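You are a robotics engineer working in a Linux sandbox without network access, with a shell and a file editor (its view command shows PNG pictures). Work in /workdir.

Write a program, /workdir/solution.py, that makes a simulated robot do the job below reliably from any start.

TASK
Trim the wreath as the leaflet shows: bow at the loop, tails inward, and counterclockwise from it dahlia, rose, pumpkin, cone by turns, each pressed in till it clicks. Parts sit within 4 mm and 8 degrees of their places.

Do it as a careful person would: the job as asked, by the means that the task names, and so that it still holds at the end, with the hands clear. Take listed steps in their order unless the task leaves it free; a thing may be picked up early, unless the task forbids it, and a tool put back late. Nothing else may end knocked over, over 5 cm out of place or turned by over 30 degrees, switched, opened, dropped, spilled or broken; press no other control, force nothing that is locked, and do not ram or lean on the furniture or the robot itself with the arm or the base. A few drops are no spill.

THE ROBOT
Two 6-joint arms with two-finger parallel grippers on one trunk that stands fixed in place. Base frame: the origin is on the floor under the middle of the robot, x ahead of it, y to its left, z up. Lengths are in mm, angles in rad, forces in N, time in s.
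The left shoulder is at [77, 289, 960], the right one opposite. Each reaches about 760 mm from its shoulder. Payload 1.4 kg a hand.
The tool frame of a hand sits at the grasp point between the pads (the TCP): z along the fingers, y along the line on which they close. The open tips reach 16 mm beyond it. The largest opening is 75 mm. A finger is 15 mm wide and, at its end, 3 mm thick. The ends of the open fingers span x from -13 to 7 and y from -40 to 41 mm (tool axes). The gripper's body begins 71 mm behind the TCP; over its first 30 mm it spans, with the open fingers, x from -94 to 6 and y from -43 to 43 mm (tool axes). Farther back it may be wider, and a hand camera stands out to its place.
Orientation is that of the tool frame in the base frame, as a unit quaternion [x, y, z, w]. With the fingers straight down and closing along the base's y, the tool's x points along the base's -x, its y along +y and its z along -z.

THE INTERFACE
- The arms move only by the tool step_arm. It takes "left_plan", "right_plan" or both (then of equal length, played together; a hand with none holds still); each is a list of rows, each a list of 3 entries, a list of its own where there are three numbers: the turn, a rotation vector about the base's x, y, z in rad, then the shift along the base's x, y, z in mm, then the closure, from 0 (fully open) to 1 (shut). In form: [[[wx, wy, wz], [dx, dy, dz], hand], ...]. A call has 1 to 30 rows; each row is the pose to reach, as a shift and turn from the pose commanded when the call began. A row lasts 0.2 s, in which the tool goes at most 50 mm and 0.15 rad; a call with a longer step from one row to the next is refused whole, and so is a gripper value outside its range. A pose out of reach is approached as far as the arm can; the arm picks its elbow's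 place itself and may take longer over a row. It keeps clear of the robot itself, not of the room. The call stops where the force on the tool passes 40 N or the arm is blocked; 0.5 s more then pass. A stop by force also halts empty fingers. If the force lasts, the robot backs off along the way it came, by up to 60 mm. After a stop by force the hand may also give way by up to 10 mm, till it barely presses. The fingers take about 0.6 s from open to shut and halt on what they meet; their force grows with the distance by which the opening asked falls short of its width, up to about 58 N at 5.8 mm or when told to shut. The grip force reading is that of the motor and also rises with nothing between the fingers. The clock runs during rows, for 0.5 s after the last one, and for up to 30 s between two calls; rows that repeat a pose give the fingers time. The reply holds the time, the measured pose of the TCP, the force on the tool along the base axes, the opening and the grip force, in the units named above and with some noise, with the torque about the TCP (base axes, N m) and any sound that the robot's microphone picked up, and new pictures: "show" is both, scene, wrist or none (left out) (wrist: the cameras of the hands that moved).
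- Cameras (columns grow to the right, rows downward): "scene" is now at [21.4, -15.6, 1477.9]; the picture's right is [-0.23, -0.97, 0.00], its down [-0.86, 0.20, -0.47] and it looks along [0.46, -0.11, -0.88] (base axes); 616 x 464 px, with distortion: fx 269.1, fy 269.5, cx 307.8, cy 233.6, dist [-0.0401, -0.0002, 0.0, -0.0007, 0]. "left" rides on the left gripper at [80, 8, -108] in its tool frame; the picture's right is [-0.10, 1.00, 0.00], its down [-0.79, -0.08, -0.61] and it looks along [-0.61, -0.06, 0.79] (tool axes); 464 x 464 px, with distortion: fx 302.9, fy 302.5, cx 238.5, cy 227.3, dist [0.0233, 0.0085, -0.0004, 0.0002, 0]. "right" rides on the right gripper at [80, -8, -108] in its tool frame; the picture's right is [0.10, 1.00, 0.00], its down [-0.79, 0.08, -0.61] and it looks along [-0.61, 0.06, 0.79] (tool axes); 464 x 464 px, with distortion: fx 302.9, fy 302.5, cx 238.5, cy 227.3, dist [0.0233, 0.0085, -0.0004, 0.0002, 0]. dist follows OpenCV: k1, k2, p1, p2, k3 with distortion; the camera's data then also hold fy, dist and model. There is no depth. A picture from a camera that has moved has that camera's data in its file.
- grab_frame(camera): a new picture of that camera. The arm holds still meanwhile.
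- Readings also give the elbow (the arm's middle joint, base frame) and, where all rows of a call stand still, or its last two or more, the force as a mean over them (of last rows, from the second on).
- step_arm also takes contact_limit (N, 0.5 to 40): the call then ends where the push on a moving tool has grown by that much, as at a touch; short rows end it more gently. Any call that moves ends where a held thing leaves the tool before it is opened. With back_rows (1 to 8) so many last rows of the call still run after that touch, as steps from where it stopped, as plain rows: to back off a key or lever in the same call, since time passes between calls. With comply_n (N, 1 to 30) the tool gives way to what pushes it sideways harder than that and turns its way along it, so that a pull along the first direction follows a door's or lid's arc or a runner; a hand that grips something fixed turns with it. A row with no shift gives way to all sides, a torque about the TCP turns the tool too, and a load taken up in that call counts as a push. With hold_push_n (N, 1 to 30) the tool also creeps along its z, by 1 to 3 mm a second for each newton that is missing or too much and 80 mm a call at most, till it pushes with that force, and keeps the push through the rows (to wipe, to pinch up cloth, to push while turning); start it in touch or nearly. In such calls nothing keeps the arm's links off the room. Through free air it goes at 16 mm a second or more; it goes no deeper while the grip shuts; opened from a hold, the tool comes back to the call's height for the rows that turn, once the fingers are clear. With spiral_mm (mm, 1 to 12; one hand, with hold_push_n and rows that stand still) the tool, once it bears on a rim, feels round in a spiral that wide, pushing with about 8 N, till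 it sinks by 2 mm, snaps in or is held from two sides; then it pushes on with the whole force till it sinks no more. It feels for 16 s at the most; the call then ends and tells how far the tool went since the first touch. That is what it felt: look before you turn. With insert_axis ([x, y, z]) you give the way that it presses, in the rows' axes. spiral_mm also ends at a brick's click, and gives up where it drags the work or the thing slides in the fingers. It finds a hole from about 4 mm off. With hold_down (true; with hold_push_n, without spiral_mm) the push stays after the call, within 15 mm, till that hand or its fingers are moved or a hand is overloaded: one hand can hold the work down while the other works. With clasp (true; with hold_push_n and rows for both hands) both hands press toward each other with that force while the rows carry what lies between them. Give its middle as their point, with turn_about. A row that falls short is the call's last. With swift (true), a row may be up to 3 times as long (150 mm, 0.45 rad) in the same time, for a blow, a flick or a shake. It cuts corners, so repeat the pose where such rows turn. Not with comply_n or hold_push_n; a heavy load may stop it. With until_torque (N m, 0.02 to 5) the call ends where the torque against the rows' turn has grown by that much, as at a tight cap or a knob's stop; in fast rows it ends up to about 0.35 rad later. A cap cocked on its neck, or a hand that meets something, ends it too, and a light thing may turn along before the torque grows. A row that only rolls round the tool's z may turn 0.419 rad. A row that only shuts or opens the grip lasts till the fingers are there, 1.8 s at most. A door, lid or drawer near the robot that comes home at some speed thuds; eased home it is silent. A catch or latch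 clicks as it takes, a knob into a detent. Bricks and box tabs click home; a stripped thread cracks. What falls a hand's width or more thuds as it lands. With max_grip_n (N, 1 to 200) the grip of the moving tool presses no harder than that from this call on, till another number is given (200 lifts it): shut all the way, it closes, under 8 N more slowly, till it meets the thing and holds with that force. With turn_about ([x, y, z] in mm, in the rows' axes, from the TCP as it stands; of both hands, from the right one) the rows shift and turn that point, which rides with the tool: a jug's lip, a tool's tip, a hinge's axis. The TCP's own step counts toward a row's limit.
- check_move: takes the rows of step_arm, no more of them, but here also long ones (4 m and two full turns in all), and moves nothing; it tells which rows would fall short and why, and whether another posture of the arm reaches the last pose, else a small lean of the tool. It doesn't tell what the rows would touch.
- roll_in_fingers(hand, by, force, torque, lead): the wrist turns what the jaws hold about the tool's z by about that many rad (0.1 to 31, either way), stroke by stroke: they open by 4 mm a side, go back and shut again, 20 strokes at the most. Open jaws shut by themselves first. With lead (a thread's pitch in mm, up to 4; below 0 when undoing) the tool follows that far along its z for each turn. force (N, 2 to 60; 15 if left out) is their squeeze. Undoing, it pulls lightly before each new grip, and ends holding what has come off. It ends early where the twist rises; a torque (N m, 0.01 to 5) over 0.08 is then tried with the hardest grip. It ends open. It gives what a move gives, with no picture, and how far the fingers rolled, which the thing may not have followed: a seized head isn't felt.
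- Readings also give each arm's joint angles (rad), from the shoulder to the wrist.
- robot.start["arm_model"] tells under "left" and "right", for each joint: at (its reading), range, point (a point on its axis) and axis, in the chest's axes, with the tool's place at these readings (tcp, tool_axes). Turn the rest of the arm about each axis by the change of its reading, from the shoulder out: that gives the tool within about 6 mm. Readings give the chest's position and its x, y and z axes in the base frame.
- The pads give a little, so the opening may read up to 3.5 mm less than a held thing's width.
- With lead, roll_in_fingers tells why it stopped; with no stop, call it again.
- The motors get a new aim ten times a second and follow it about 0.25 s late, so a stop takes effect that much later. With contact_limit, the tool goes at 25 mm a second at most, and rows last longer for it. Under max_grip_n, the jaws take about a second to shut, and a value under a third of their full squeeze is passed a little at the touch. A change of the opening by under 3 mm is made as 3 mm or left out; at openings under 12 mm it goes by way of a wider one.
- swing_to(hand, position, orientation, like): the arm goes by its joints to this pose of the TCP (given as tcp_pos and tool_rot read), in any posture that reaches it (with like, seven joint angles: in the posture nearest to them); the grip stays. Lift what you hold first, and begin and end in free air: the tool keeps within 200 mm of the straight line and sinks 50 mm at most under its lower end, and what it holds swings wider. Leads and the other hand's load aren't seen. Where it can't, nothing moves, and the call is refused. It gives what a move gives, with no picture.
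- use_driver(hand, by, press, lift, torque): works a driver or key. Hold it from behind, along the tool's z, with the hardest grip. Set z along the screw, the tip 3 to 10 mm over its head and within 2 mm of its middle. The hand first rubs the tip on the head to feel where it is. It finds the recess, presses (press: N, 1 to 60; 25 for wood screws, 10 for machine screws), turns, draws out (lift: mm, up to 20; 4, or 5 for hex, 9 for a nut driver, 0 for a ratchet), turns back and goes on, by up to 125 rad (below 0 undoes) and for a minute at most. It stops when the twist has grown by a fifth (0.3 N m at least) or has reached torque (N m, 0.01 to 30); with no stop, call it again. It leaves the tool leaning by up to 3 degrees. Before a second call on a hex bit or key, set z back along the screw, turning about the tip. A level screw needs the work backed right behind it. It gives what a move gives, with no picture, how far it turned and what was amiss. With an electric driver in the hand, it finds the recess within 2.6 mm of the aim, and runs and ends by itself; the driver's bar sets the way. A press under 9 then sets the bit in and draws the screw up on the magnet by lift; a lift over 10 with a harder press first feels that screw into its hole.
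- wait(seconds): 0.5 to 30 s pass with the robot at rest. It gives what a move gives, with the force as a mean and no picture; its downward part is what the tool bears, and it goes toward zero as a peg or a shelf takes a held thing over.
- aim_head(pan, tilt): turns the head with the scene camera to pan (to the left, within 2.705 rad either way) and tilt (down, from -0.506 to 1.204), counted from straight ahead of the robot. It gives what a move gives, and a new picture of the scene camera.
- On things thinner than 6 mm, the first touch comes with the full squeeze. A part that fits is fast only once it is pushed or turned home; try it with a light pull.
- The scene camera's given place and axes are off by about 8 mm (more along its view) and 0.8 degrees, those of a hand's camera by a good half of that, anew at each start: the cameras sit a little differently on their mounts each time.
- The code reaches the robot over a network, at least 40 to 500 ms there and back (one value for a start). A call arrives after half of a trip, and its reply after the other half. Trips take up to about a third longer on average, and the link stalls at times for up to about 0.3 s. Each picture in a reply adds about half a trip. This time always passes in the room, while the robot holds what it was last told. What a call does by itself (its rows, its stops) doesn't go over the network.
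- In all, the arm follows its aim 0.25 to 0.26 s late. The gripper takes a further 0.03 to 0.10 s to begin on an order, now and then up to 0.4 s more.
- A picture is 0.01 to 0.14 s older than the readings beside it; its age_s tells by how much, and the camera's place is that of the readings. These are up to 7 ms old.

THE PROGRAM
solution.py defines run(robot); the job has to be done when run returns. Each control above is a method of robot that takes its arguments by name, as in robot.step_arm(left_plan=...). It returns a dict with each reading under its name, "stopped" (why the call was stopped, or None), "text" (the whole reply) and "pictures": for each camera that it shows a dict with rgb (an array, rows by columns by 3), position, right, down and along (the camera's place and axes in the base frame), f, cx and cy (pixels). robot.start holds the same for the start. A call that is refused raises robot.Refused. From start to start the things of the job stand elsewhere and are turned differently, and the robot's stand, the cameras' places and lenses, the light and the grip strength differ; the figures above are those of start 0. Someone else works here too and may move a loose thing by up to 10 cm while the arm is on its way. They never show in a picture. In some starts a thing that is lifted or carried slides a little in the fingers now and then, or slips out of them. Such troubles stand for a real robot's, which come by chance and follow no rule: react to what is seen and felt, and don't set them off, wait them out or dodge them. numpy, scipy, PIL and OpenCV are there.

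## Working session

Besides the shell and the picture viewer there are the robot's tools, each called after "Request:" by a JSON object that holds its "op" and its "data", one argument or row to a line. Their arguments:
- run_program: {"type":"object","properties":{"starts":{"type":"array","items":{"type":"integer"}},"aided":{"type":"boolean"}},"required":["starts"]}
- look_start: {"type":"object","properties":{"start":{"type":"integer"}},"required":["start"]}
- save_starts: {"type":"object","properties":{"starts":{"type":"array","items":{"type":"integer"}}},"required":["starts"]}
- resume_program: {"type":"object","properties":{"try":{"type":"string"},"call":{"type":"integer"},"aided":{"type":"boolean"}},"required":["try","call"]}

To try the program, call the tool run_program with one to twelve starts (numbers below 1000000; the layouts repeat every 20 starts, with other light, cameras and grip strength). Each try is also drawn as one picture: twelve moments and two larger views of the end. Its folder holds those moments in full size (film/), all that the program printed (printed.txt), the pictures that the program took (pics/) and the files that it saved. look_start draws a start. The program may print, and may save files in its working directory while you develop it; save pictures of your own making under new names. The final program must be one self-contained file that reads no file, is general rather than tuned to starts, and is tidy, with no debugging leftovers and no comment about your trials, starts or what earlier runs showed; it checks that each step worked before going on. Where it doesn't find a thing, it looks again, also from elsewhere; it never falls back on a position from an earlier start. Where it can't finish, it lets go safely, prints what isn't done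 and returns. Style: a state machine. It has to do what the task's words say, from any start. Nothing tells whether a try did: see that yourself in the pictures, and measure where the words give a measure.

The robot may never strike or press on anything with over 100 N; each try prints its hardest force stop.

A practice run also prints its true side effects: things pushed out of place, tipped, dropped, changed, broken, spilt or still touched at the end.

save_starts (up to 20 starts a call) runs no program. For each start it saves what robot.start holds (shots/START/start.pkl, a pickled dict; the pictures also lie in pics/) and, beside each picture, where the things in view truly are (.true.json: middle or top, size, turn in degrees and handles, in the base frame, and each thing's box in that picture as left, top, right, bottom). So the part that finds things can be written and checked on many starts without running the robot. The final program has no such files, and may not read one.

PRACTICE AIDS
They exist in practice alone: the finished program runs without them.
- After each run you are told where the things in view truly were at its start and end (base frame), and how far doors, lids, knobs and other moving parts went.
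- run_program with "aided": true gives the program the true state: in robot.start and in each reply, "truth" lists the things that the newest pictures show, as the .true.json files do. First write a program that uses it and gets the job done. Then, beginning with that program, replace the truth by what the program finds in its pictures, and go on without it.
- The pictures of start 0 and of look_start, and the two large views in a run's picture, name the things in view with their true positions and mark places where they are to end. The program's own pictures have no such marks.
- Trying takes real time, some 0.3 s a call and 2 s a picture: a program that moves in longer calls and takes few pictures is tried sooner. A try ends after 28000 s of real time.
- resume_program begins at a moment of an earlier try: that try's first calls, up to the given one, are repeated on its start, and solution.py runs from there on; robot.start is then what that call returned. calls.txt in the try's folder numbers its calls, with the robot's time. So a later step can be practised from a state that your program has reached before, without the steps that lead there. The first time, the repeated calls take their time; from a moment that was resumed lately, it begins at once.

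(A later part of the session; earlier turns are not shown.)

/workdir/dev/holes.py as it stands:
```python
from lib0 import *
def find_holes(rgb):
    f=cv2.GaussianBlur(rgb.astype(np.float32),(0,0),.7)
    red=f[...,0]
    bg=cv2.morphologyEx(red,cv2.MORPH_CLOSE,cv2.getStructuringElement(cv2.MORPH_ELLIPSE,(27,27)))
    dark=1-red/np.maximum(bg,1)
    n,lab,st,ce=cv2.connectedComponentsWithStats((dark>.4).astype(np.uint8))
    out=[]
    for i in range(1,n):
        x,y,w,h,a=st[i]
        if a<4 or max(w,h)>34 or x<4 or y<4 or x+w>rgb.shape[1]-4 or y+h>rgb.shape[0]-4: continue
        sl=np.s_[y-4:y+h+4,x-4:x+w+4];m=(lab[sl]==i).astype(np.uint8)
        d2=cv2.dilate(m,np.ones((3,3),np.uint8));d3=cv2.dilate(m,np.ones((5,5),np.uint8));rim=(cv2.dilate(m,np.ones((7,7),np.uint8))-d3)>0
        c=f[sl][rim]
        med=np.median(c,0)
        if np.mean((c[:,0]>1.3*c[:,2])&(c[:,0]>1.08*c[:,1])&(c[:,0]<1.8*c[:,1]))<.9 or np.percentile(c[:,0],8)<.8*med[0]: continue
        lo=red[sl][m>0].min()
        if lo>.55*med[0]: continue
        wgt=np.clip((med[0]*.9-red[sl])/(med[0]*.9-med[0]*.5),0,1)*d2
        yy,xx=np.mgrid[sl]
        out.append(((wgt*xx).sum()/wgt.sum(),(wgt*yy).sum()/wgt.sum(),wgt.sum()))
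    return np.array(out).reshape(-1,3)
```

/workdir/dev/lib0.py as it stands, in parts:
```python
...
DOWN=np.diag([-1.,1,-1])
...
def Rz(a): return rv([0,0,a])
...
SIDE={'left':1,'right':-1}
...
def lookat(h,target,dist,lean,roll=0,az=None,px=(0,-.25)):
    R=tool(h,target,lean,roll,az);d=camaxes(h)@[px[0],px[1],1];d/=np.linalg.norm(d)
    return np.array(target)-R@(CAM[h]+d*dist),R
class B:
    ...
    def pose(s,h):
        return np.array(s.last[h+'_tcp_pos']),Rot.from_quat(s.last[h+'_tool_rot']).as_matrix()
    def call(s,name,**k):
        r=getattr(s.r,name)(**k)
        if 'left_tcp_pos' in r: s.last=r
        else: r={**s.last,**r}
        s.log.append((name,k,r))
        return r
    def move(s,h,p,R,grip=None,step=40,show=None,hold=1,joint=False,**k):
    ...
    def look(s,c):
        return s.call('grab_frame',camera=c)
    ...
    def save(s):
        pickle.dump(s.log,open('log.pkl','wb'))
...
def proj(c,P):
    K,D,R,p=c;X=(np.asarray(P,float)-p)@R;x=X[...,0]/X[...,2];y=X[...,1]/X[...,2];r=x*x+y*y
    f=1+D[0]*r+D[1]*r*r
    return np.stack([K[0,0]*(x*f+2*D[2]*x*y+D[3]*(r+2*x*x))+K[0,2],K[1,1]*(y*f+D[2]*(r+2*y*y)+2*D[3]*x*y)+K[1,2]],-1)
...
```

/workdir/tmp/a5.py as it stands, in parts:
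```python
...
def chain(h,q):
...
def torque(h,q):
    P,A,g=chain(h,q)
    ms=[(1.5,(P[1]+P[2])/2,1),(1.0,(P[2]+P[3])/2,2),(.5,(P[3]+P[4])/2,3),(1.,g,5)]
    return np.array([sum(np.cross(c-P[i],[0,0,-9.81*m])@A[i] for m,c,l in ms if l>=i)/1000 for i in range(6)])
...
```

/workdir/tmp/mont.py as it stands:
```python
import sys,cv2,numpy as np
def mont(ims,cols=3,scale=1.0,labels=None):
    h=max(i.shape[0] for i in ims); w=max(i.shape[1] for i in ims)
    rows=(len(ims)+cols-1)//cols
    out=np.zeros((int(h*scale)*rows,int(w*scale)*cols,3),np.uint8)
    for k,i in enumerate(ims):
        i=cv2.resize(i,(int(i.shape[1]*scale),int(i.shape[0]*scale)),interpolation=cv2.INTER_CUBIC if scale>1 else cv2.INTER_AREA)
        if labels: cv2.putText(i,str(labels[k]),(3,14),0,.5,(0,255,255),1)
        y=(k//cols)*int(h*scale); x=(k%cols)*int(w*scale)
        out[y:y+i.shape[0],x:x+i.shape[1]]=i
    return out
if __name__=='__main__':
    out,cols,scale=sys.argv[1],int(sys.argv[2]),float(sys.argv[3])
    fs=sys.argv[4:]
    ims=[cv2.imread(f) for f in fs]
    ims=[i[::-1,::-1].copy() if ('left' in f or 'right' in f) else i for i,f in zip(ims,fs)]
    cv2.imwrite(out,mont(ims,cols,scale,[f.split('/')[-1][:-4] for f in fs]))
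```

View /workdir/tmp/m.png

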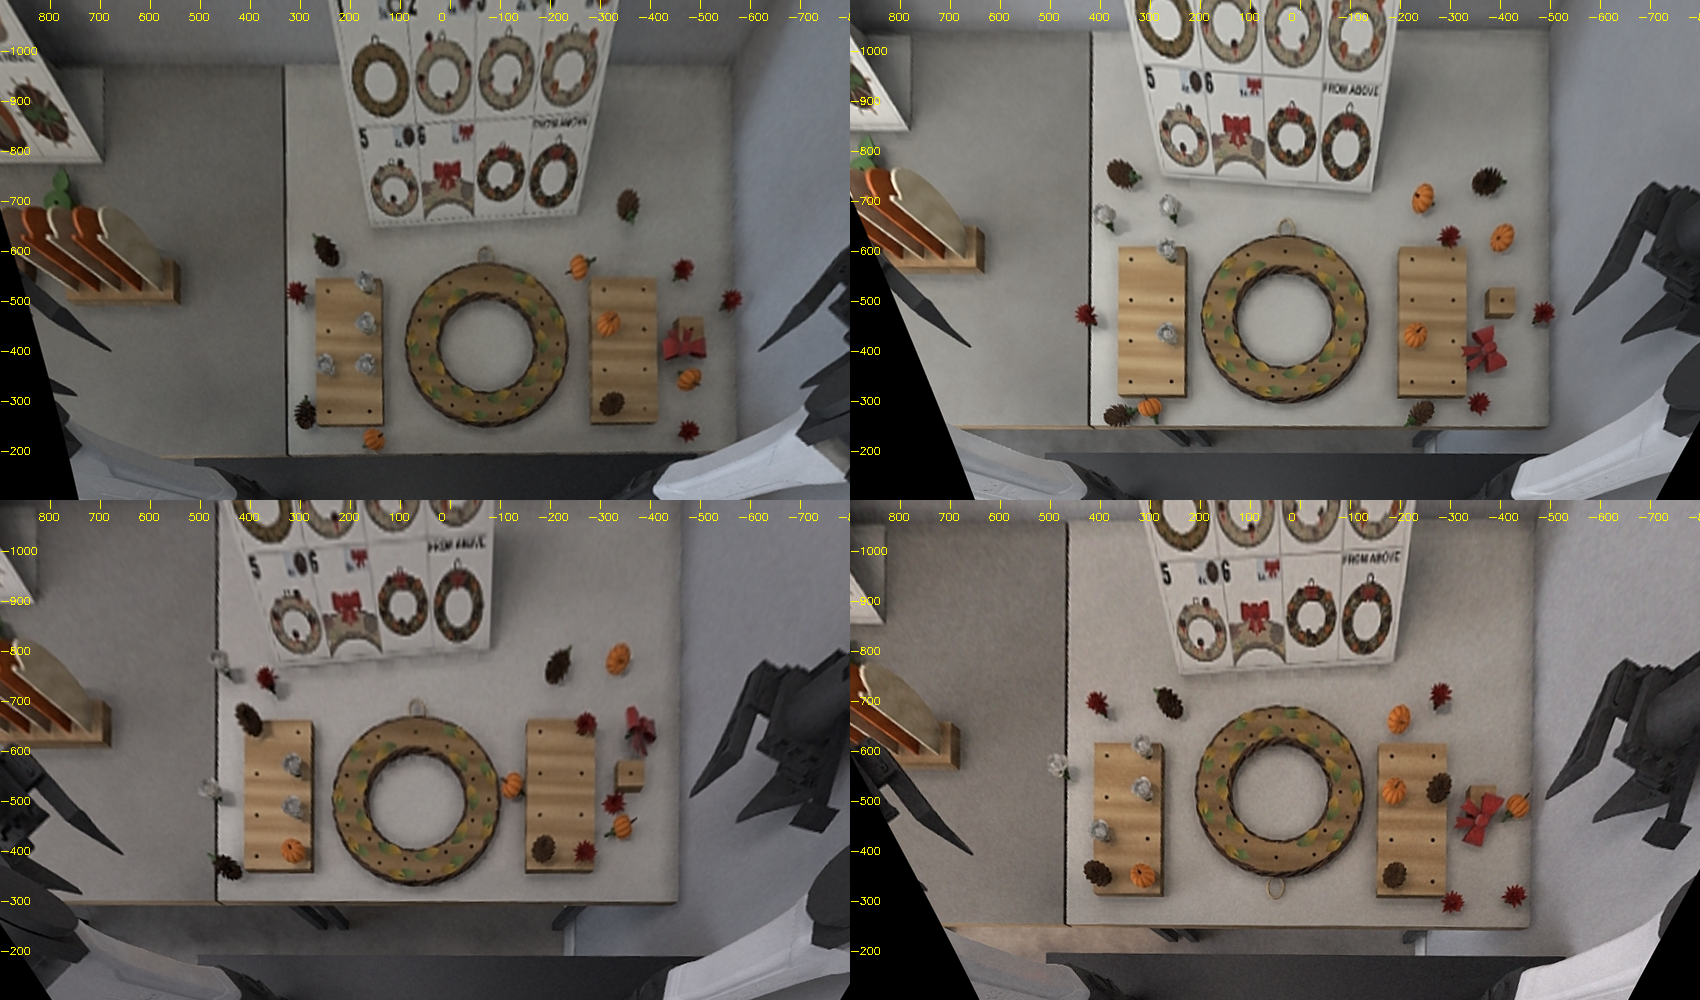

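```bash
cd /workdir; cat > tmp/a7.py <<'E'
import sys;sys.path.insert(0,'dev');sys.path.insert(0,'tmp')
exec(open('tmp/a5.py').read().split("for mode in")[0])
ang=np.radians(np.r_[0,np.linspace(31,329,16)]);rr=np.r_[130,[142,118]*8]
pat=np.c_[rr*np.cos(ang),rr*np.sin(ang),np.zeros(17)]
def fk2(h,q,dl):
    s=SIDE[h]
    R=Rz(-s*q[0]);p=np.array([60,300*s,960.])+R@[20,0,0]
    R=R@Ry(q[1]);p=p+R@[0,0,264+dl[0]]
    R=R@Ry(q[2]-np.pi/2);p=p+R@[245+dl[1],0,60]
    R=R@Ry(q[3]);p=p+R@[74+dl[2],0,0]
    R=R@Rz(s*(q[4]-np.pi/2))@Rx(-s*q[5])
    return p+R@[166.3,0,-44],R@TOOL0
for mode in ('k','k base','k base len','k base scale'):
 print(mode)
 for s in (0,1,7,19):
    V=[v for v in views if v['s']==s]
    for v in V:
        h=v['h'];r=v['r'];v['q']=q6(r,h);v['tau']=torque(h,v['q'])
    mount={}
    for h in SIDE:
        M=[(lambda p,R:(R.T@v['c'][2],R.T@(v['c'][3]-p)))(*fk(h,v['q'])) for v in V if v['h']==h]
        mount[h]=Rot.from_matrix([m[0] for m in M]).mean().as_matrix(),np.mean([m[1] for m in M],0)
        for v in V:
            if v['h']==h:
                Rt=v['c'][2]@mount[h][0].T; v['q']=ik(h,v['c'][3]-Rt@mount[h][1],Rt);
                if v['q'] is None: v['q']=q6(v['r'],h)
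    e=1e-4
    sig=np.r_[[2]*6,[.4]*3,[3]*3,[e,.1,.1,.3,.3,e],[.2]+[.05]*5,[1 if 'scale' in mode else e]*6,[5 if 'base' in mode else e]*3,[.5 if 'base' in mode else e]*2,[2 if 'len' in mode else e]*3];n=len(sig)
    sg=np.r_[sig,sig,.01,.4,.4,.3]
    def res(x):
        x=x*sg;out=[]
        for v in V:
            h=v['h'];y=x[:n] if h=='left' else x[n:2*n]
            p,R=fk2(h,v['q']+rad(y[:6]+y[12:18]*v['tau']+y[18:24]*np.sign(v['dq'])+y[24:30]*(v['q']-[.5,.5,1.5,.8,1.57,0])),y[35:38])
            b=np.array([60,300*SIDE[h],920.]);T=rv(rad([*y[33:35],0]));p=b+T@(p-b)+y[30:33];R=T@R
            c=(v['c'][0],v['c'][1],R@rv(rad(y[6:9]))@mount[h][0],p+R@(mount[h][1]+y[9:12]))
            W=(1+x[-4]/100)*pat@(Rz(rad(x[-1]))@v['Rr']).T+v['c0']+v['Rr']@[1.75,0,0]+[x[-3],x[-2],0]
            out.append((proj(c,W[v['j']])-v['uv']).ravel()/.8)
        return np.concatenate(out+[x/sg])
    act=np.flatnonzero(sg>2e-4);x=np.zeros(len(sg))
    for it in range(4):
        f=res(x);w=1/np.sqrt(1+f**2/2) if it>1 else np.ones(len(f));w[-len(sg):]=1
        if it<2:J=np.stack([(res(x+1e-3*np.eye(len(sg))[i])-f)/1e-3 for i in act],1)
        x[act]-=np.linalg.lstsq(J*w[:,None],f*w,rcond=None)[0]
    f=res(x);x=x*sg
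    e=f[:-len(sg)]*.8;print(s,len(V),'rms',e.std().round(2),'med',np.median(abs(e)).round(2),'ring',x[-3:],'prior',(f[-len(sg):]**2).sum().round())
    for y in (x[:n],x[n:2*n]):print('   off',y[:6].round(1),'mnt',y[6:12].round(1),'k',y[13:16],'b',y[30:35].round(1),y[24:30].round(1) if 'scale' in mode else '',y[35:] if 'len' in mode else '')
E
time python3 tmp/a7.py
```

```text
k
0 32 rms 0.77 med 0.39 ring [-1.76 -1.19 -0.59] prior 68.0
   off [-0.5 -3.   2.5 -1.5 -2.7  2.9] mnt [ 0.6 -0.5 -0.3 -1.5  3.5  2.1] k [ 0.14  0.02 -0.1 ] b [0. 0. 0. 0. 0.]  
   off [-1.1  1.4 -1.6  2.9  0.  -1.3] mnt [-0.4 -0.4 -0.2 -1.4  3.7  1.9] k [-0.03  0.03  0.51] b [0. 0. 0. 0. 0.]  
1 32 rms 0.71 med 0.31 ring [-2.53 -0.69 -0.18] prior 92.0
   off [ 0.1 -0.4  0.2  0.   0.5  2.1] mnt [ 0.2 -0.5 -0.3  1.8  5.5 -1.1] k [0.02 0.09 0.23] b [0. 0. 0. 0. 0.]  
   off [-0.9  3.4 -3.2  4.1  0.5 -0.9] mnt [ 0.  -0.2 -0.3  0.6  6.2 -3.6] k [-0.11  0.16  0.38] b [0. 0. 0. 0. 0.]  
7 32 rms 0.64 med 0.27 ring [-1.31 -0.   -0.13] prior 36.0
   off [ 0.1  0.2 -0.4  0.1  0.5 -0.1] mnt [ 0.  -0.3 -0.1 -1.4  1.7  6.4] k [0.01 0.12 0.15] b [0. 0. 0. 0. 0.]  
   off [-1.3  1.5 -1.5  2.3 -1.6 -1.4] mnt [ 0.  -0.  -0.   4.5 -1.3 -2.7] k [-0.02  0.    0.62] b [0. 0. 0. 0. 0.]  
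19 32 rms 0.63 med 0.36 ring [0.39 1.34 0.29] prior 36.0
   off [ 0.5  1.2 -1.1  0.5  1.7 -2.7] mnt [-0.1  0.1  0.2  2.2 -1.  -1.9] k [-0.03  0.04  0.09] b [0. 0. 0. 0. 0.]  
   off [ 0.5 -3.5  2.2 -3.  -1.7 -2.9] mnt [ 0.3 -0.4 -0.2  1.7  0.9  0.6] k [ 0.17 -0.1   0.24] b [0. 0. 0. 0. 0.]  
k base
0 32 rms 0.27 med 0.16 ring [-0.07 -0.06 -0.13] prior 37.0
   off [-0.6 -0.1 -0.2 -0.9 -3.3  3.6] mnt [ 0.4 -0.2 -0.3 -2.1  3.   0.2] k [ 0.04 -0.    0.07] b [-4.3  7.7 -2.6  0.3 -0.7]  
   off [-0.1 -0.4  0.9  2.7 -0.  -0.8] mnt [-0.5 -0.5 -0.1 -0.4  3.1 -0.1] k [0.06 0.   0.3 ] b [15.1  1.3 -1.8  0.1 -0.8]  
1 32 rms 0.29 med 0.15 ring [-0.14 -0.04 -0.12] prior 43.0
   off [ 0.4 -0.3  0.6  0.2  0.1  2.6] mnt [ 0.1 -0.4 -0.3  1.5  5.2  0.2] k [0.03 0.02 0.24] b [ 4.8  3.8  0.5  0.1 -0.5]  
   off [-0.1  0.2  0.3  4.4  0.1 -0. ] mnt [ 0.2 -0.3 -0.3  1.9  7.3 -1.2] k [0.05 0.03 0.29] b [17.5  2.6 -2.5  0.  -1.1]  
7 32 rms 0.53 med 0.19 ring [-0.06 -0.   -0.03] prior 30.0
   off [ 0.4 -0.2 -0.2  0.6  0.1  0.5] mnt [-0.1 -0.2 -0.1 -2.   1.6  4.8] k [0.03 0.06 0.03] b [ 3.9  2.6 -4.2  0.3 -0.4]  
   off [-0.9  1.9 -0.6  2.7 -1.9 -1. ] mnt [-0.   0.  -0.   4.2 -1.2 -6.3] k [-0.02 -0.2   0.41] b [ 5.1 -2.2 -5.3 -0.1 -0.7]  
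19 32 rms 0.28 med 0.16 ring [0.07 0.05 0.17] prior 28.0
   off [ 0.4 -0.4  0.7  0.3  1.6 -2.8] mnt [ 0.1  0.3  0.1  1.3 -0.2 -0.8] k [ 0.06 -0.02  0.12] b [ 3.4 -5.5 -1.1  0.3 -0.6]  
   off [-0.3 -0.6 -0.6 -3.2 -2.  -3.3] mnt [ 0.  -0.2 -0.1 -0.1 -0.4 -1.3] k [ 0.04 -0.    0.35] b [-13.6  -1.8   1.2  -0.6  -0.1]  
k base len
0 32 rms 0.26 med 0.15 ring [-0.07 -0.05 -0.13] prior 37.0
   off [-0.6 -0.3 -0.1 -1.  -3.3  3.6] mnt [ 0.4 -0.2 -0.3 -2.4  2.8 -0.1] k [0.04 0.   0.06] b [-3.7  7.2 -1.8  0.4 -0.7]  [-1.36 -0.17  0.09]
   off [-0.1 -0.4  0.9  2.7 -0.  -0.8] mnt [-0.5 -0.5 -0.2 -0.4  3.1  0.4] k [0.07 0.02 0.28] b [15.   1.1 -1.6  0.1 -0.8]  [ 0.28  0.49 -0.26]
1 32 rms 0.29 med 0.14 ring [-0.15 -0.04 -0.12] prior 43.0
   off [ 0.4 -0.1  0.5  0.2  0.1  2.5] mnt [ 0.1 -0.4 -0.3  1.4  5.1 -0.2] k [0.02 0.03 0.24] b [ 4.8  3.8  0.8  0.1 -0.5]  [-0.61 -0.14  0.06]
   off [-0.1  0.2  0.3  4.3  0.1 -0. ] mnt [ 0.2 -0.3 -0.3  1.9  7.3 -0.6] k [0.04 0.03 0.25] b [17.9  3.  -2.6 -0.  -1.1]  [-0.59 -0.27 -1.37]
7 32 rms 0.47 med 0.18 ring [-0.06  0.   -0.04] prior 38.0
   off [ 0.4 -0.2 -0.2  0.5  0.1  0.5] mnt [-0.1 -0.2 -0.1 -1.9  1.6  3.7] k [0.03 0.06 0.07] b [ 4.   2.7 -3.7  0.3 -0.4]  [-0.19 -0.18  1.39]
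   off [-0.9  3.  -1.2  2.9 -1.9 -0.9] mnt [ 0.  -0.1 -0.   4.8 -0.9 -5.5] k [-0.08 -0.2   0.23] b [ 5.3 -2.9 -8.7 -0.1 -0.7]  [ 2.37 -1.72 -3.41]
19 32 rms 0.27 med 0.16 ring [0.07 0.05 0.16] prior 27.0
   off [ 0.4 -0.3  0.6  0.2  1.5 -2.8] mnt [ 0.1  0.3  0.1  1.2 -0.2 -1.1] k [ 0.05 -0.01  0.09] b [ 3.6 -5.5 -0.7  0.3 -0.6]  [-0.76 -0.15 -0.26]
   off [-0.3 -0.5 -0.7 -3.1 -2.  -3.3] mnt [-0.  -0.2 -0.1 -0.2 -0.4 -0.3] k [0.04 0.01 0.26] b [-14.   -2.3   0.2  -0.5  -0.1]  [ 0.29  0.88 -1.53]
k base scale
0 32 rms 0.26 med 0.15 ring [-0.07 -0.05 -0.13] prior 36.0
   off [-0.6 -0.3 -0.  -0.7 -3.3  3.6] mnt [ 0.4 -0.2 -0.3 -2.2  2.9  0.7] k [ 0.04 -0.01 -0.12] b [-4.   7.4 -3.2  0.3 -0.7] [ 0.  -0.1 -0.2 -0.3 -0.2 -0. ] 
   off [-0.  -0.5  0.7  2.8  0.  -0.8] mnt [-0.5 -0.5 -0.1 -0.5  3.1 -0.2] k [ 0.08 -0.01  0.2 ] b [14.3  0.8 -2.4  0.1 -0.7] [-0.2 -0.3 -0.1 -0.1  0.5  0. ] 
1 32 rms 0.28 med 0.12 ring [-0.13 -0.04 -0.13] prior 41.0
   off [ 0.4 -0.2  0.3  0.5  0.1  2.5] mnt [ 0.1 -0.4 -0.3  1.3  5.3  0.5] k [0.01 0.04 0.04] b [ 4.3  3.8 -0.9  0.1 -0.5] [-0.1  0.1 -0.1 -0.3 -0.3 -0. ] 
   off [-0.   0.3  0.1  4.5  0.1  0. ] mnt [ 0.1 -0.3 -0.3  1.7  7.2 -1.8] k [0.03 0.02 0.17] b [16.6  1.9 -3.2 -0.2 -0.9] [-0.3 -0.1 -0.2 -0.2  1.1  0. ] 
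7 32 rms 0.39 med 0.16 ring [-0.05  0.01 -0.09] prior 42.0
   off [ 0.5 -0.1 -0.3  0.5  0.1  0.5] mnt [-0.1 -0.2 -0.1 -2.   1.5  4.5] k [0.04 0.04 0.04] b [ 3.4  3.8 -4.1  0.3 -0.4] [-0.1 -0.3 -0.1 -0.   0.4 -0. ] 
   off [-0.6  3.7 -1.7  1.7 -2.1 -0.6] mnt [ 0.1  0.  -0.   4.4 -0.6 -6.5] k [-0.19  0.04  0.8 ] b [ 5.1 -5.4  0.2 -0.5 -0.4] [-0.6  1.5  0.8  1.2  0.6 -0. ] 
19 32 rms 0.26 med 0.15 ring [0.05 0.03 0.16] prior 25.0
   off [ 0.4 -0.3  0.6  0.4  1.6 -2.9] mnt [ 0.1  0.3  0.1  1.2 -0.2 -0.7] k [ 0.03 -0.02 -0.01] b [ 2.9 -5.3 -1.3  0.3 -0.6] [-0.1 -0.  -0.2 -0.2 -0.4 -0. ] 
   off [-0.4 -0.8 -0.3 -2.7 -1.9 -3.3] mnt [ 0.  -0.2 -0.1 -0.2 -0.4 -0.8] k [0.02 0.01 0.12] b [-11.3  -0.2  -1.7  -0.3  -0.4] [ 0.5  0.3 -0.1 -0.4  1.5  0. ] 
real	0m28.653s
user	0m21.493s
sys	0m0.396s
```

```bash
cd /workdir
df -h /workdir | tail -1; cat > tmp/a8.py <<'E'
import sys;sys.path.insert(0,'dev');sys.path.insert(0,'tmp')
exec(open('tmp/a5.py').read().split("for mode in")[0])
for s in (0,1,7,19):
    L=pickle.load(open(f'runs/004_start{s}/log.pkl','rb'))
    r=L[0][2];cmd={h:(np.array(r[h+'_tcp_pos']),Rot.from_quat(r[h+'_tool_rot']).as_matrix()) for h in SIDE}
    E={h:[] for h in SIDE};prev=r
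    for n,k,r in L[1:]:
        if n!='step_arm':continue
        h='left' if 'left_plan' in k else 'right'
        w,d,g=k[h+'_plan'][-1];cmd[h]=(cmd[h][0]+d,rv(w)@cmd[h][1])
        if r['stopped']:
            cmd[h]=(np.array(r[h+'_tcp_pos']),Rot.from_quat(r[h+'_tool_rot']).as_matrix());P,A,g=chain(h,q6(r,h));print(s,'blocked',P[2:5].round().tolist(),q6(r,h))
        else:
            q=ik(h,*cmd[h])
            if q is not None:E[h].append(np.r_[q6(r,h)-q,q6(r,h)-q6(prev,h)])
        prev=r
    for h in SIDE:
        e=np.array(E[h]);out=[]
        for j in range(6):
            ok=abs(e[:,6+j])>.03;A=np.c_[np.ones(ok.sum()),np.sign(e[ok,6+j])];c=np.linalg.lstsq(A,e[ok,j],rcond=None)[0];out.append(np.r_[c,(e[ok,j]-A@c).std()]*1000)
        print(s,h,np.array(out).round(1).tolist())
E
python3 tmp/a8.py
```

```text
/dev/vda        252G  1.7G   80G   2% /
0 left [[-0.0, -0.7, 1.3], [-0.9, -5.6, 3.6], [2.0, -4.3, 4.7], [0.2, -2.8, 3.3], [-0.4, -0.4, 0.0], [0.7, -2.6, 2.0]]
0 right [[1.3, -2.9, 1.4], [-0.7, -4.9, 2.4], [1.6, -4.1, 2.9], [-0.1, -3.3, 3.3], [1.1, -0.6, 0.0], [1.9, -2.4, 2.7]]
1 blocked [[109.0, -325.0, 1222.0], [333.0, -438.0, 1242.0], [334.0, -439.0, 1168.0]] [-0.47  0.13  1.6   1.4   1.49 -0.01]
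1 blocked [[106.0, -323.0, 1222.0], [331.0, -437.0, 1241.0], [334.0, -438.0, 1167.0]] [-0.47  0.12  1.62  1.35  1.48 -0.05]
1 left [[3.0, -2.6, 2.4], [6.9, -4.8, 3.7], [-5.7, -3.0, 5.7], [6.5, -3.3, 4.6], [0.0, 0.0, nan], [2.4, -4.4, 3.1]]
1 right [[-13.6, -0.5, 3.0], [-43.2, -11.2, 11.6], [65.8, -17.4, 22.4], [-30.0, -15.0, 14.6], [2.8, -2.3, 3.1], [22.0, -2.8, 3.0]]
7 blocked [[124.0, -320.0, 1220.0], [365.0, -395.0, 1232.0], [366.0, -395.0, 1158.0]] [-0.3   0.18  1.58  1.36  1.41  0.04]
7 blocked [[183.0, -332.0, 1201.0], [427.0, -395.0, 1222.0], [438.0, -398.0, 1149.0]] [-0.25  0.42  1.31  1.26  1.35  0.07]
7 left [[-2.5, -1.7, 1.9], [-3.3, -6.0, 4.5], [8.7, -6.9, 6.0], [-5.2, -4.4, 4.5], [0.0, 0.0, nan], [-5.3, -3.0, 2.0]]
7 right [[-10.9, -0.5, 2.3], [-66.3, -0.6, 36.6], [115.6, -4.0, 79.3], [-59.6, -6.1, 46.6], [1.0, 1.0, 0.0], [25.8, -1.9, 2.7]]
19 blocked [[126.0, -320.0, 1219.0], [368.0, -393.0, 1233.0], [368.0, -393.0, 1159.0]] [-0.29  0.19  1.57  1.38  1.39  0.05]
19 blocked [[133.0, -321.0, 1218.0], [376.0, -390.0, 1205.0], [382.0, -392.0, 1131.0]] [-0.28  0.21  1.65  1.19  1.4  -0.11]
19 left [[2.4, -2.3, 2.3], [0.2, -4.3, 4.7], [0.8, -4.8, 4.1], [-0.2, -3.0, 3.6], [-1.0, -1.0, 0.0], [-0.9, -4.1, 3.0]]
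19 right [[0.4, -1.1, 2.9], [-38.2, -12.5, 13.6], [66.3, -22.3, 26.1], [-36.2, -15.3, 24.2], [20.8, -3.5, 4.8], [29.0, -2.2, 3.5]]
numpy/_core/_methods.py:222: RuntimeWarning: Degrees of freedom <= 0 for slice
  ret = _var(a, axis=axis, dtype=dtype, out=out, ddof=ddof,
numpy/_core/_methods.py:180: RuntimeWarning: invalid value encountered in divide
  arrmean = um.true_divide(arrmean, div, out=arrmean,
numpy/_core/_methods.py:214: RuntimeWarning: invalid value encountered in scalar divide
  ret = ret.dtype.type(ret / rcount)
```

```bash
cd /workdir
cat > src/a_head.py <<'E'
"""Trims the fall wreath: dahlias, roses, pumpkins, cones and last the bow.

Lengths are in mm and angles in rad unless a name or a call of rad() says otherwise.
"""
import itertools
from dataclasses import dataclass, field

import cv2
import numpy as np
from scipy.spatial.transform import Rotation

rad = np.radians
UP = np.array([0.0, 0.0, 1.0])
TABLE_Z = 740.0
BOARD_Z = 758.0
HANDS = {"left": 1, "right": -1}
OTHER = {"left": "right", "right": "left"}


# ---------------------------------------------------------------- geometry

def norm(v):
    return np.linalg.norm(v, axis=-1)


def unit(v):
    v = np.asarray(v, float)
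    return v / np.maximum(norm(v), 1e-9)[..., None]


def angle_between(a, b):
    return np.arccos(np.clip((unit(a) * unit(b)).sum(-1), -1, 1))


def turn(vector):
    return Rotation.from_rotvec(vector).as_matrix()


def turn_vector(matrix):
    return Rotation.from_matrix(matrix).as_rotvec()


def axis_turn(axis, angle):
    """Rotation matrices about the x (0), y (1) or z (2) axis, one for each angle."""
    angle = np.asarray(angle, float)
    i, j = (axis + 1) % 3, (axis + 2) % 3
    out = np.zeros(angle.shape + (3, 3))
    out[..., axis, axis] = 1
    out[..., i, i] = out[..., j, j] = np.cos(angle)
    out[..., j, i] = np.sin(angle)
    out[..., i, j] = -out[..., j, i]
    return out


def apply(rot, v):
    return (rot @ np.asarray(v, float)[..., None])[..., 0]


def frame(z, y):
    """The axes with this z and a y as near to the given one as can be."""
    z = unit(z)
    x = unit(np.cross(y, z))
    return np.stack([x, np.cross(z, x), np.broadcast_to(z, x.shape)], -1)


@dataclass
class Pose:
    """A place and its axes; both may carry leading dimensions for many poses at once."""
    pos: np.ndarray
    rot: np.ndarray

    def __matmul__(self, other):
        return Pose(self.pos + apply(self.rot, other.pos), self.rot @ other.rot)

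    def __getitem__(self, index):
        return Pose(self.pos[index], self.rot[index])

    def inverse(self):
        back = np.swapaxes(self.rot, -1, -2)
        return Pose(-apply(back, self.pos), back)

    def place(self, points):
        """Points of this frame, in the frame around it."""
        points = np.asarray(points, float)
        if points.ndim == 1:
            return self.pos + self.rot @ points
        return points @ np.swapaxes(self.rot, -1, -2) + self.pos[..., None, :]

    def local(self, points):
        return self.inverse().place(points)

    def shifted(self, shift):
        pos = self.pos + shift
        return Pose(pos, np.broadcast_to(self.rot, pos.shape[:-1] + (3, 3)))

    def nudged(self, step):
        """Turned about its own origin by step[:3] and shifted by step[3:]."""
        return Pose(self.pos + step[3:], turn(step[:3]) @ self.rot)

    def towards(self, other, shares):
        shares = np.asarray(shares, float)[:, None]
        swing = turn_vector(other.rot @ self.rot.T)
        return Pose(self.pos + shares * (other.pos - self.pos), turn(shares * swing) @ self.rot)

    def gap(self, other):
        """Distance and angle to another pose."""
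        return norm(other.pos - self.pos), norm(turn_vector(other.rot @ self.rot.T))
E
cat > src/b_kin.py <<'E'
# ---------------------------------------------------------------- arm kinematics

UPPER_ARM = 264.0
FOREARM = np.array([245.0, 0.0, 60.0])
WRIST_LINK = 74.0
FLANGE_TO_TOOL = Pose(np.array([166.3, 0.0, -44.0]), np.array([[0.0, 0, 1], [0, 1, 0], [-1, 0, 0]]))
ELBOW_STRAIGHT = np.arctan2(FOREARM[2], FOREARM[0])
JOINT_LOW = np.array([-1.9, -1.45, ELBOW_STRAIGHT + 0.12, -1.5, 0.1, -2.02])
JOINT_HIGH = np.array([1.9, 2.0, 2.95, 1.5, 3.04, 2.02])
FINGERS_DOWN = np.diag([-1.0, 1.0, -1.0])
FULL_OPENING = 75.0


def arm_base(hand):
    return np.array([60.0, 300.0 * HANDS[hand], 960.0])


def forward(hand, q):
    """The tool's pose and the places of shoulder, elbow, wrist and flange for joint angles q."""
    side = HANDS[hand]
    rot = axis_turn(2, -side * q[..., 0])
    shoulder = arm_base(hand) + 20.0 * rot[..., 0]
    rot = rot @ axis_turn(1, q[..., 1])
    elbow = shoulder + UPPER_ARM * rot[..., 2]
    rot = rot @ axis_turn(1, q[..., 2] - np.pi / 2)
    wrist = elbow + rot @ FOREARM
    rot = rot @ axis_turn(1, q[..., 3])
    flange = wrist + WRIST_LINK * rot[..., 0]
    rot = rot @ axis_turn(2, side * (q[..., 4] - np.pi / 2)) @ axis_turn(0, -side * q[..., 5])
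    return Pose(flange, rot) @ FLANGE_TO_TOOL, np.stack([shoulder, elbow, wrist, flange], -2)


def inverse(hand, tool):
    """Joint angles for a tool pose, elbow up; a pose beyond reach gets an overstretched elbow."""
    side = HANDS[hand]
    flange = tool @ FLANGE_TO_TOOL.inverse()
    offset = flange.pos - arm_base(hand)
    yaw = np.arctan2(offset[..., 1], offset[..., 0])
    m = axis_turn(2, -yaw) @ flange.rot
    pitch = (np.arctan2(-m[..., 2, 0], m[..., 0, 0]) + np.pi / 2) % (2 * np.pi) - np.pi / 2
    sway = np.arcsin(np.clip(m[..., 1, 0], -1, 1))
    roll = np.arctan2(-m[..., 1, 2], m[..., 1, 1])
    out = norm(offset[..., :2]) - 20.0 - WRIST_LINK * np.cos(pitch)
    high = offset[..., 2] + WRIST_LINK * np.sin(pitch)
    length = norm(FOREARM)
    cosine = (out ** 2 + high ** 2 - UPPER_ARM ** 2 - length ** 2) / (2 * UPPER_ARM * length)
    bend = np.arccos(np.clip(cosine, -1, 1)) - np.maximum(cosine - 1, 0)
    shoulder = np.arctan2(out, high) - np.arctan2(length * np.sin(bend), UPPER_ARM + length * np.cos(bend))
    elbow = bend + ELBOW_STRAIGHT
    return np.stack([-side * yaw, shoulder, elbow, pitch - shoulder - elbow + np.pi / 2,
                     side * sway + np.pi / 2, -side * roll], -1)


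def joint_room(q):
    """How far the tightest joint is from its limit."""
    return np.minimum(q - JOINT_LOW, JOINT_HIGH - q).min(-1)


def leaning(azimuth, lean, roll=0.0):
    """Tool axes with the fingers leaning from straight down towards an azimuth, the camera under them."""
    return axis_turn(2, azimuth) @ axis_turn(1, -np.asarray(lean)) @ FINGERS_DOWN @ axis_turn(2, roll)


def outward(hand, point):
    offset = np.asarray(point)[..., :2] - arm_base(hand)[:2]
    return np.arctan2(offset[..., 1], offset[..., 0])


class ArmModel:
    """How an arm and its camera truly stand for the joint angles that the motors read.

    The errors are: six joint offsets, the sag of three joints, the base's shift and tilt,
    and the turn and shift of the camera on its mount.
    """
    PRIOR = np.r_[np.zeros(6), rad([0.04, 0.0, 0.17]), np.zeros(3), rad([0.0, -0.5]), np.zeros(6)]
    SPREAD = np.r_[rad([0.5, 0.5, 0.5, 2.7, 2.7, 2.7]), rad([0.04, 0.05, 0.12]), 12.0, 12.0, 5.0,
                   rad([0.35, 0.4]), rad([0.35] * 3), [3.5] * 3]
    BASE_PLAY = rad(0.12)

    def __init__(self, hand, mount):
        self.hand = hand
        self.given_mount = mount
        self.errors = self.PRIOR.copy()

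    def _bend(self, q, errors):
        tool, joints = forward(self.hand, q)
        out = norm(joints[..., :2] - arm_base(self.hand)[:2])
        grip = norm(tool.place([-44.0, 0.0, -96.0])[..., :2] - arm_base(self.hand)[:2])
        shoulder, elbow, wrist, flange = np.moveaxis(out, -1, 0)
        at_wrist = grip - wrist + 0.25 * (flange - wrist)
        at_elbow = at_wrist + 2.0 * (wrist - elbow)
        at_shoulder = at_elbow + 3.25 * (elbow - shoulder)
        bend = np.zeros(np.broadcast_shapes(q.shape, errors[..., :6].shape)) + errors[..., :6]
        bend[..., 1:4] += errors[..., 6:9] * np.stack([at_shoulder, at_elbow, at_wrist], -1) * 0.00981
        return bend

    def _base(self, errors):
        tilt = axis_turn(0, errors[..., 12]) @ axis_turn(1, errors[..., 13])
        return Pose(arm_base(self.hand) + errors[..., 9:12] - tilt @ arm_base(self.hand), tilt)

    def tool(self, q, errors=None):
        errors = self.errors if errors is None else errors
        return self._base(errors) @ forward(self.hand, q + self._bend(q, errors))[0]

    def mount(self, errors=None):
        errors = self.errors if errors is None else errors
        return Pose(self.given_mount.pos + errors[..., 17:20], turn(errors[..., 14:17]) @ self.given_mount.rot)

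    def joints(self, tool):
        """The motor angles that bring the tool truly to this pose."""
        q = inverse(self.hand, self._base(self.errors).inverse() @ tool)
        return q - self._bend(q, self.errors)
E
cat > src/c_cam.py <<'E'
# ---------------------------------------------------------------- cameras

def given_pose(picture):
    u, _, v = np.linalg.svd(np.array([picture["right"], picture["down"], picture["along"]], float).T)
    return Pose(np.array(picture["position"], float), u @ v)


class View:
    """A picture with its lens and the camera's pose as far as it is known."""

    def __init__(self, camera, picture):
        self.camera = camera
        self.rgb = np.ascontiguousarray(picture["rgb"])
        self.focal = np.array([picture["f"], picture.get("fy", picture["f"])], float)
        self.centre = np.array([picture["cx"], picture["cy"]], float)
        self.dist = np.array(picture.get("dist", np.zeros(5)), float)
        self.pose = given_pose(picture)
        self.q = self.tool = self.opening = None

    def pixels(self, local):
        """Pixels of points given in the camera's axes; points behind it fall far outside."""
        xy = local[..., :2] / np.maximum(local[..., 2:], 1e-3)
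        xy = xy / np.maximum(norm(xy) / 2.0, 1.0)[..., None]
        x, y = xy[..., 0], xy[..., 1]
        k1, k2, p1, p2, k3 = self.dist
        r = x * x + y * y
        gain = 1 + r * (k1 + r * (k2 + r * k3))
        bent = np.stack([x * gain + 2 * p1 * x * y + p2 * (r + 2 * x * x),
                         y * gain + p1 * (r + 2 * y * y) + 2 * p2 * x * y], -1)
        return bent * self.focal + self.centre

    def project(self, points):
        return self.pixels((np.asarray(points, float) - self.pose.pos) @ self.pose.rot)

    def rays(self, pixels):
        matrix = np.array([[self.focal[0], 0, self.centre[0]], [0, self.focal[1], self.centre[1]], [0, 0, 1]])
        flat = cv2.undistortPoints(np.asarray(pixels, float).reshape(-1, 1, 2), matrix, self.dist)[:, 0]
        return unit(np.c_[flat, np.ones(len(flat))] @ self.pose.rot.T)

    def at_height(self, pixels, z):
        rays = self.rays(pixels)
        return self.pose.pos + rays * ((z - self.pose.pos[2]) / np.minimum(rays[:, 2], -1e-3))[:, None]

    def inside(self, pixels, border=0):
        return ((pixels >= border) & (pixels <= np.array(self.rgb.shape[1::-1]) - 1 - border)).all(-1)


def sample(image, pixels, outside=0.0):
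    """An image's values at pixels of any shape, interpolated."""
    flat = np.asarray(pixels, np.float32).reshape(-1, 2)
    padded = np.zeros((-(-len(flat) // 512) * 512, 2), np.float32)
    padded[:len(flat)] = flat
    values = cv2.remap(image, padded.reshape(-1, 512, 2), None, cv2.INTER_LINEAR,
                       borderMode=cv2.BORDER_CONSTANT, borderValue=(outside,) * 4)
    return values.reshape((-1,) + image.shape[2:])[:len(flat)].reshape(np.shape(pixels)[:-1] + image.shape[2:])


def blur(image, sigma):
    return cv2.GaussianBlur(image, (0, 0), sigma)


def disc(radius):
    return cv2.getStructuringElement(cv2.MORPH_ELLIPSE, (2 * radius + 1, 2 * radius + 1))
E
cat > solution.py <<'E'
import sys; sys.path.insert(0,'/workdir/dev')
from lib0 import *
def run(robot):
    b=B(robot)
    ring=[t for t in robot.start['truth'] if 'ring' in t['name']][0]['centre']
    c=np.array([ring[0]-21,ring[1],758.])
    def park(h):
        p=np.array([230,300*SIDE[h],1050.]);b.move(h,p,tool(h,p,20),joint=True)
    park('left');park('right')
    b.call('aim_head',pan=0.,tilt=1.05)
    for h in ('left','right'):
        for lean,roll,daz,dist in ((-15,0,0,330),(10,60,0,260),(-25,-60,0,260),(15,0,.9,250),(15,0,-.9,250),(25,30,-1.4,230),(25,-30,1.4,230)):
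            az=np.arctan2(c[1]-300*SIDE[h],c[0]-60)+daz
            p,R=lookat(h,c,dist,lean,roll,az)
            b.move(h,p,R,joint=True,hold=2,show='wrist')
        park(h)
    # the left hand poses, the right one looks
    P=np.array([400.,40,860])
    def view(tgt,dist,lean,az):
        p,R=lookat('right',tgt,dist,lean,0,az,px=(0,-.3));return b.move('right',p,R,joint=True,hold=2,show='wrist')
    for roll,g in ((0,0.),(-45,0.),(-90,0.),(45,0.),(90,0.),(135,0.),(0,1.),(90,1.)):
        R=DOWN@Rz(rad(roll));p=P+R@[44,0,0]
        b.move('left',p,R,grip=g,joint=True,hold=3,show='wrist')
        for z,lean in ((900,35),(930,5)):
            view([400,40,z],330,lean,rad(75))
        b.look('scene')
    park('right')
    for g in (.2,.4,.6,.8): b.move('left',P,DOWN,grip=g,hold=4,show='wrist')
    b.save()
E
```

```text
(no output)
```

Request:
{"op": "run_program", "data": {
  "starts": [2],
  "aided": true
}}

```text
start 2: the program ran to its end; ended at 103 s after 39 calls; force stops 0; side effects: none; picture: runs/005_start2/film.png
truly, at the start (base frame, mm): wreath ring middle [440.0, 11.0, 749.0], turned -96.0 degrees; dahlia pick middle [254.0, -413.0, 762.0], turned 8.0 degrees; rose pick middle [354.0, 388.0, 764.0], turned 46.0 degrees; pumpkin pick middle [464.0, -453.0, 758.0], turned 165.0 degrees; cone pick middle [239.0, 381.0, 762.0], turned -172.0 degrees; dahlia pick middle [436.0, 334.0, 768.0], turned -90.0 degrees; rose pick middle [504.0, 383.0, 764.0], turned 147.0 degrees; pumpkin pick middle [355.0, -215.0, 776.0], turned -90.0 degrees; cone pick middle [401.0, -466.0, 760.0], turned -31.0 degrees; pumpkin pick middle [275.0, 255.0, 776.0], turned -90.0 degrees; cone pick middle [561.0, 356.0, 760.0], turned 147.0 degrees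; dahlia pick middle [267.0, -336.0, 762.0], turned -72.0 degrees; rose pick middle [358.0, 256.0, 770.0], turned -90.0 degrees; pumpkin pick middle [601.0, -262.0, 758.0], turned -98.0 degrees; cone pick middle [649.0, -330.0, 760.0], turned -10.0 degrees; ribbon bow middle [420.0, -341.0, 760.0], turned 106.0 degrees
truly, at the end (base frame, mm): wreath ring middle [440.0, 11.0, 749.0], turned -96.0 degrees; dahlia pick middle [254.0, -413.0, 762.0], turned 8.0 degrees; pumpkin pick middle [464.0, -453.0, 758.0], turned 165.0 degrees; pumpkin pick middle [355.0, -215.0, 776.0], turned -90.0 degrees; cone pick middle [401.0, -466.0, 760.0], turned -31.0 degrees; dahlia pick middle [516.0, -296.0, 768.0], turned -90.0 degrees; rose pick middle [593.0, 255.0, 764.0], turned -43.0 degrees; pumpkin pick middle [275.0, 255.0, 776.0], turned -90.0 degrees; dahlia pick middle [267.0, -336.0, 762.0], turned -72.0 degrees; rose pick middle [358.0, 256.0, 770.0], turned -90.0 degrees; pumpkin pick middle [601.0, -262.0, 758.0], turned -98.0 degrees; cone pick middle [649.0, -330.0, 760.0], turned -10.0 degrees; ribbon bow middle [420.0, -341.0, 760.0], turned 106.0 degrees; leaflet middle [775.0, 1.0, 873.0], turned -86.0 degrees
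unreachable left [421.87  14.88 958.99]
unreachable left [439.52 -31.04 881.7 ]
unreachable left [450.48  53.51 846.69]
unreachable left [382.49 -28.18 846.29]
unreachable right [422.     7.23 958.99]
unreachable right [467.89  24.27 880.16]
unreachable right [381.1   48.84 846.29]
unreachable right [452.   -30.34 846.69]
unreachable right [ 388.96  -14.33 1125.87]
unreachable right [ 388.96  -14.33 1125.87]
unreachable left [400.  -4. 860.]
unreachable right [ 388.96  -14.33 1125.87]
unreachable right [ 388.96  -14.33 1125.87]
unreachable right [ 388.96  -14.33 1125.87]
unreachable right [ 388.96  -14.33 1125.87]
unreachable right [ 388.96  -14.33 1125.87]
unreachable right [ 388.96  -14.33 1125.87]
```

```bash
cd /workdir; python3 - <<'E'
import sys;sys.path.insert(0,'dev');sys.path.insert(0,'tmp')
from lib0 import *
from mont import mont
L=pickle.load(open('runs/005_start2/log.pkl','rb'))
ims=[];lab=[]
for i,(n,k,r) in enumerate(L):
    if 'right' in r.get('pictures',{}) and i>12: ims.append(r['pictures']['right']['rgb'][::-1,::-1,::-1].copy());lab.append(i)
cv2.imwrite('tmp/m.png',mont(ims,4,1,lab))
E
```

```text
(no output)
```

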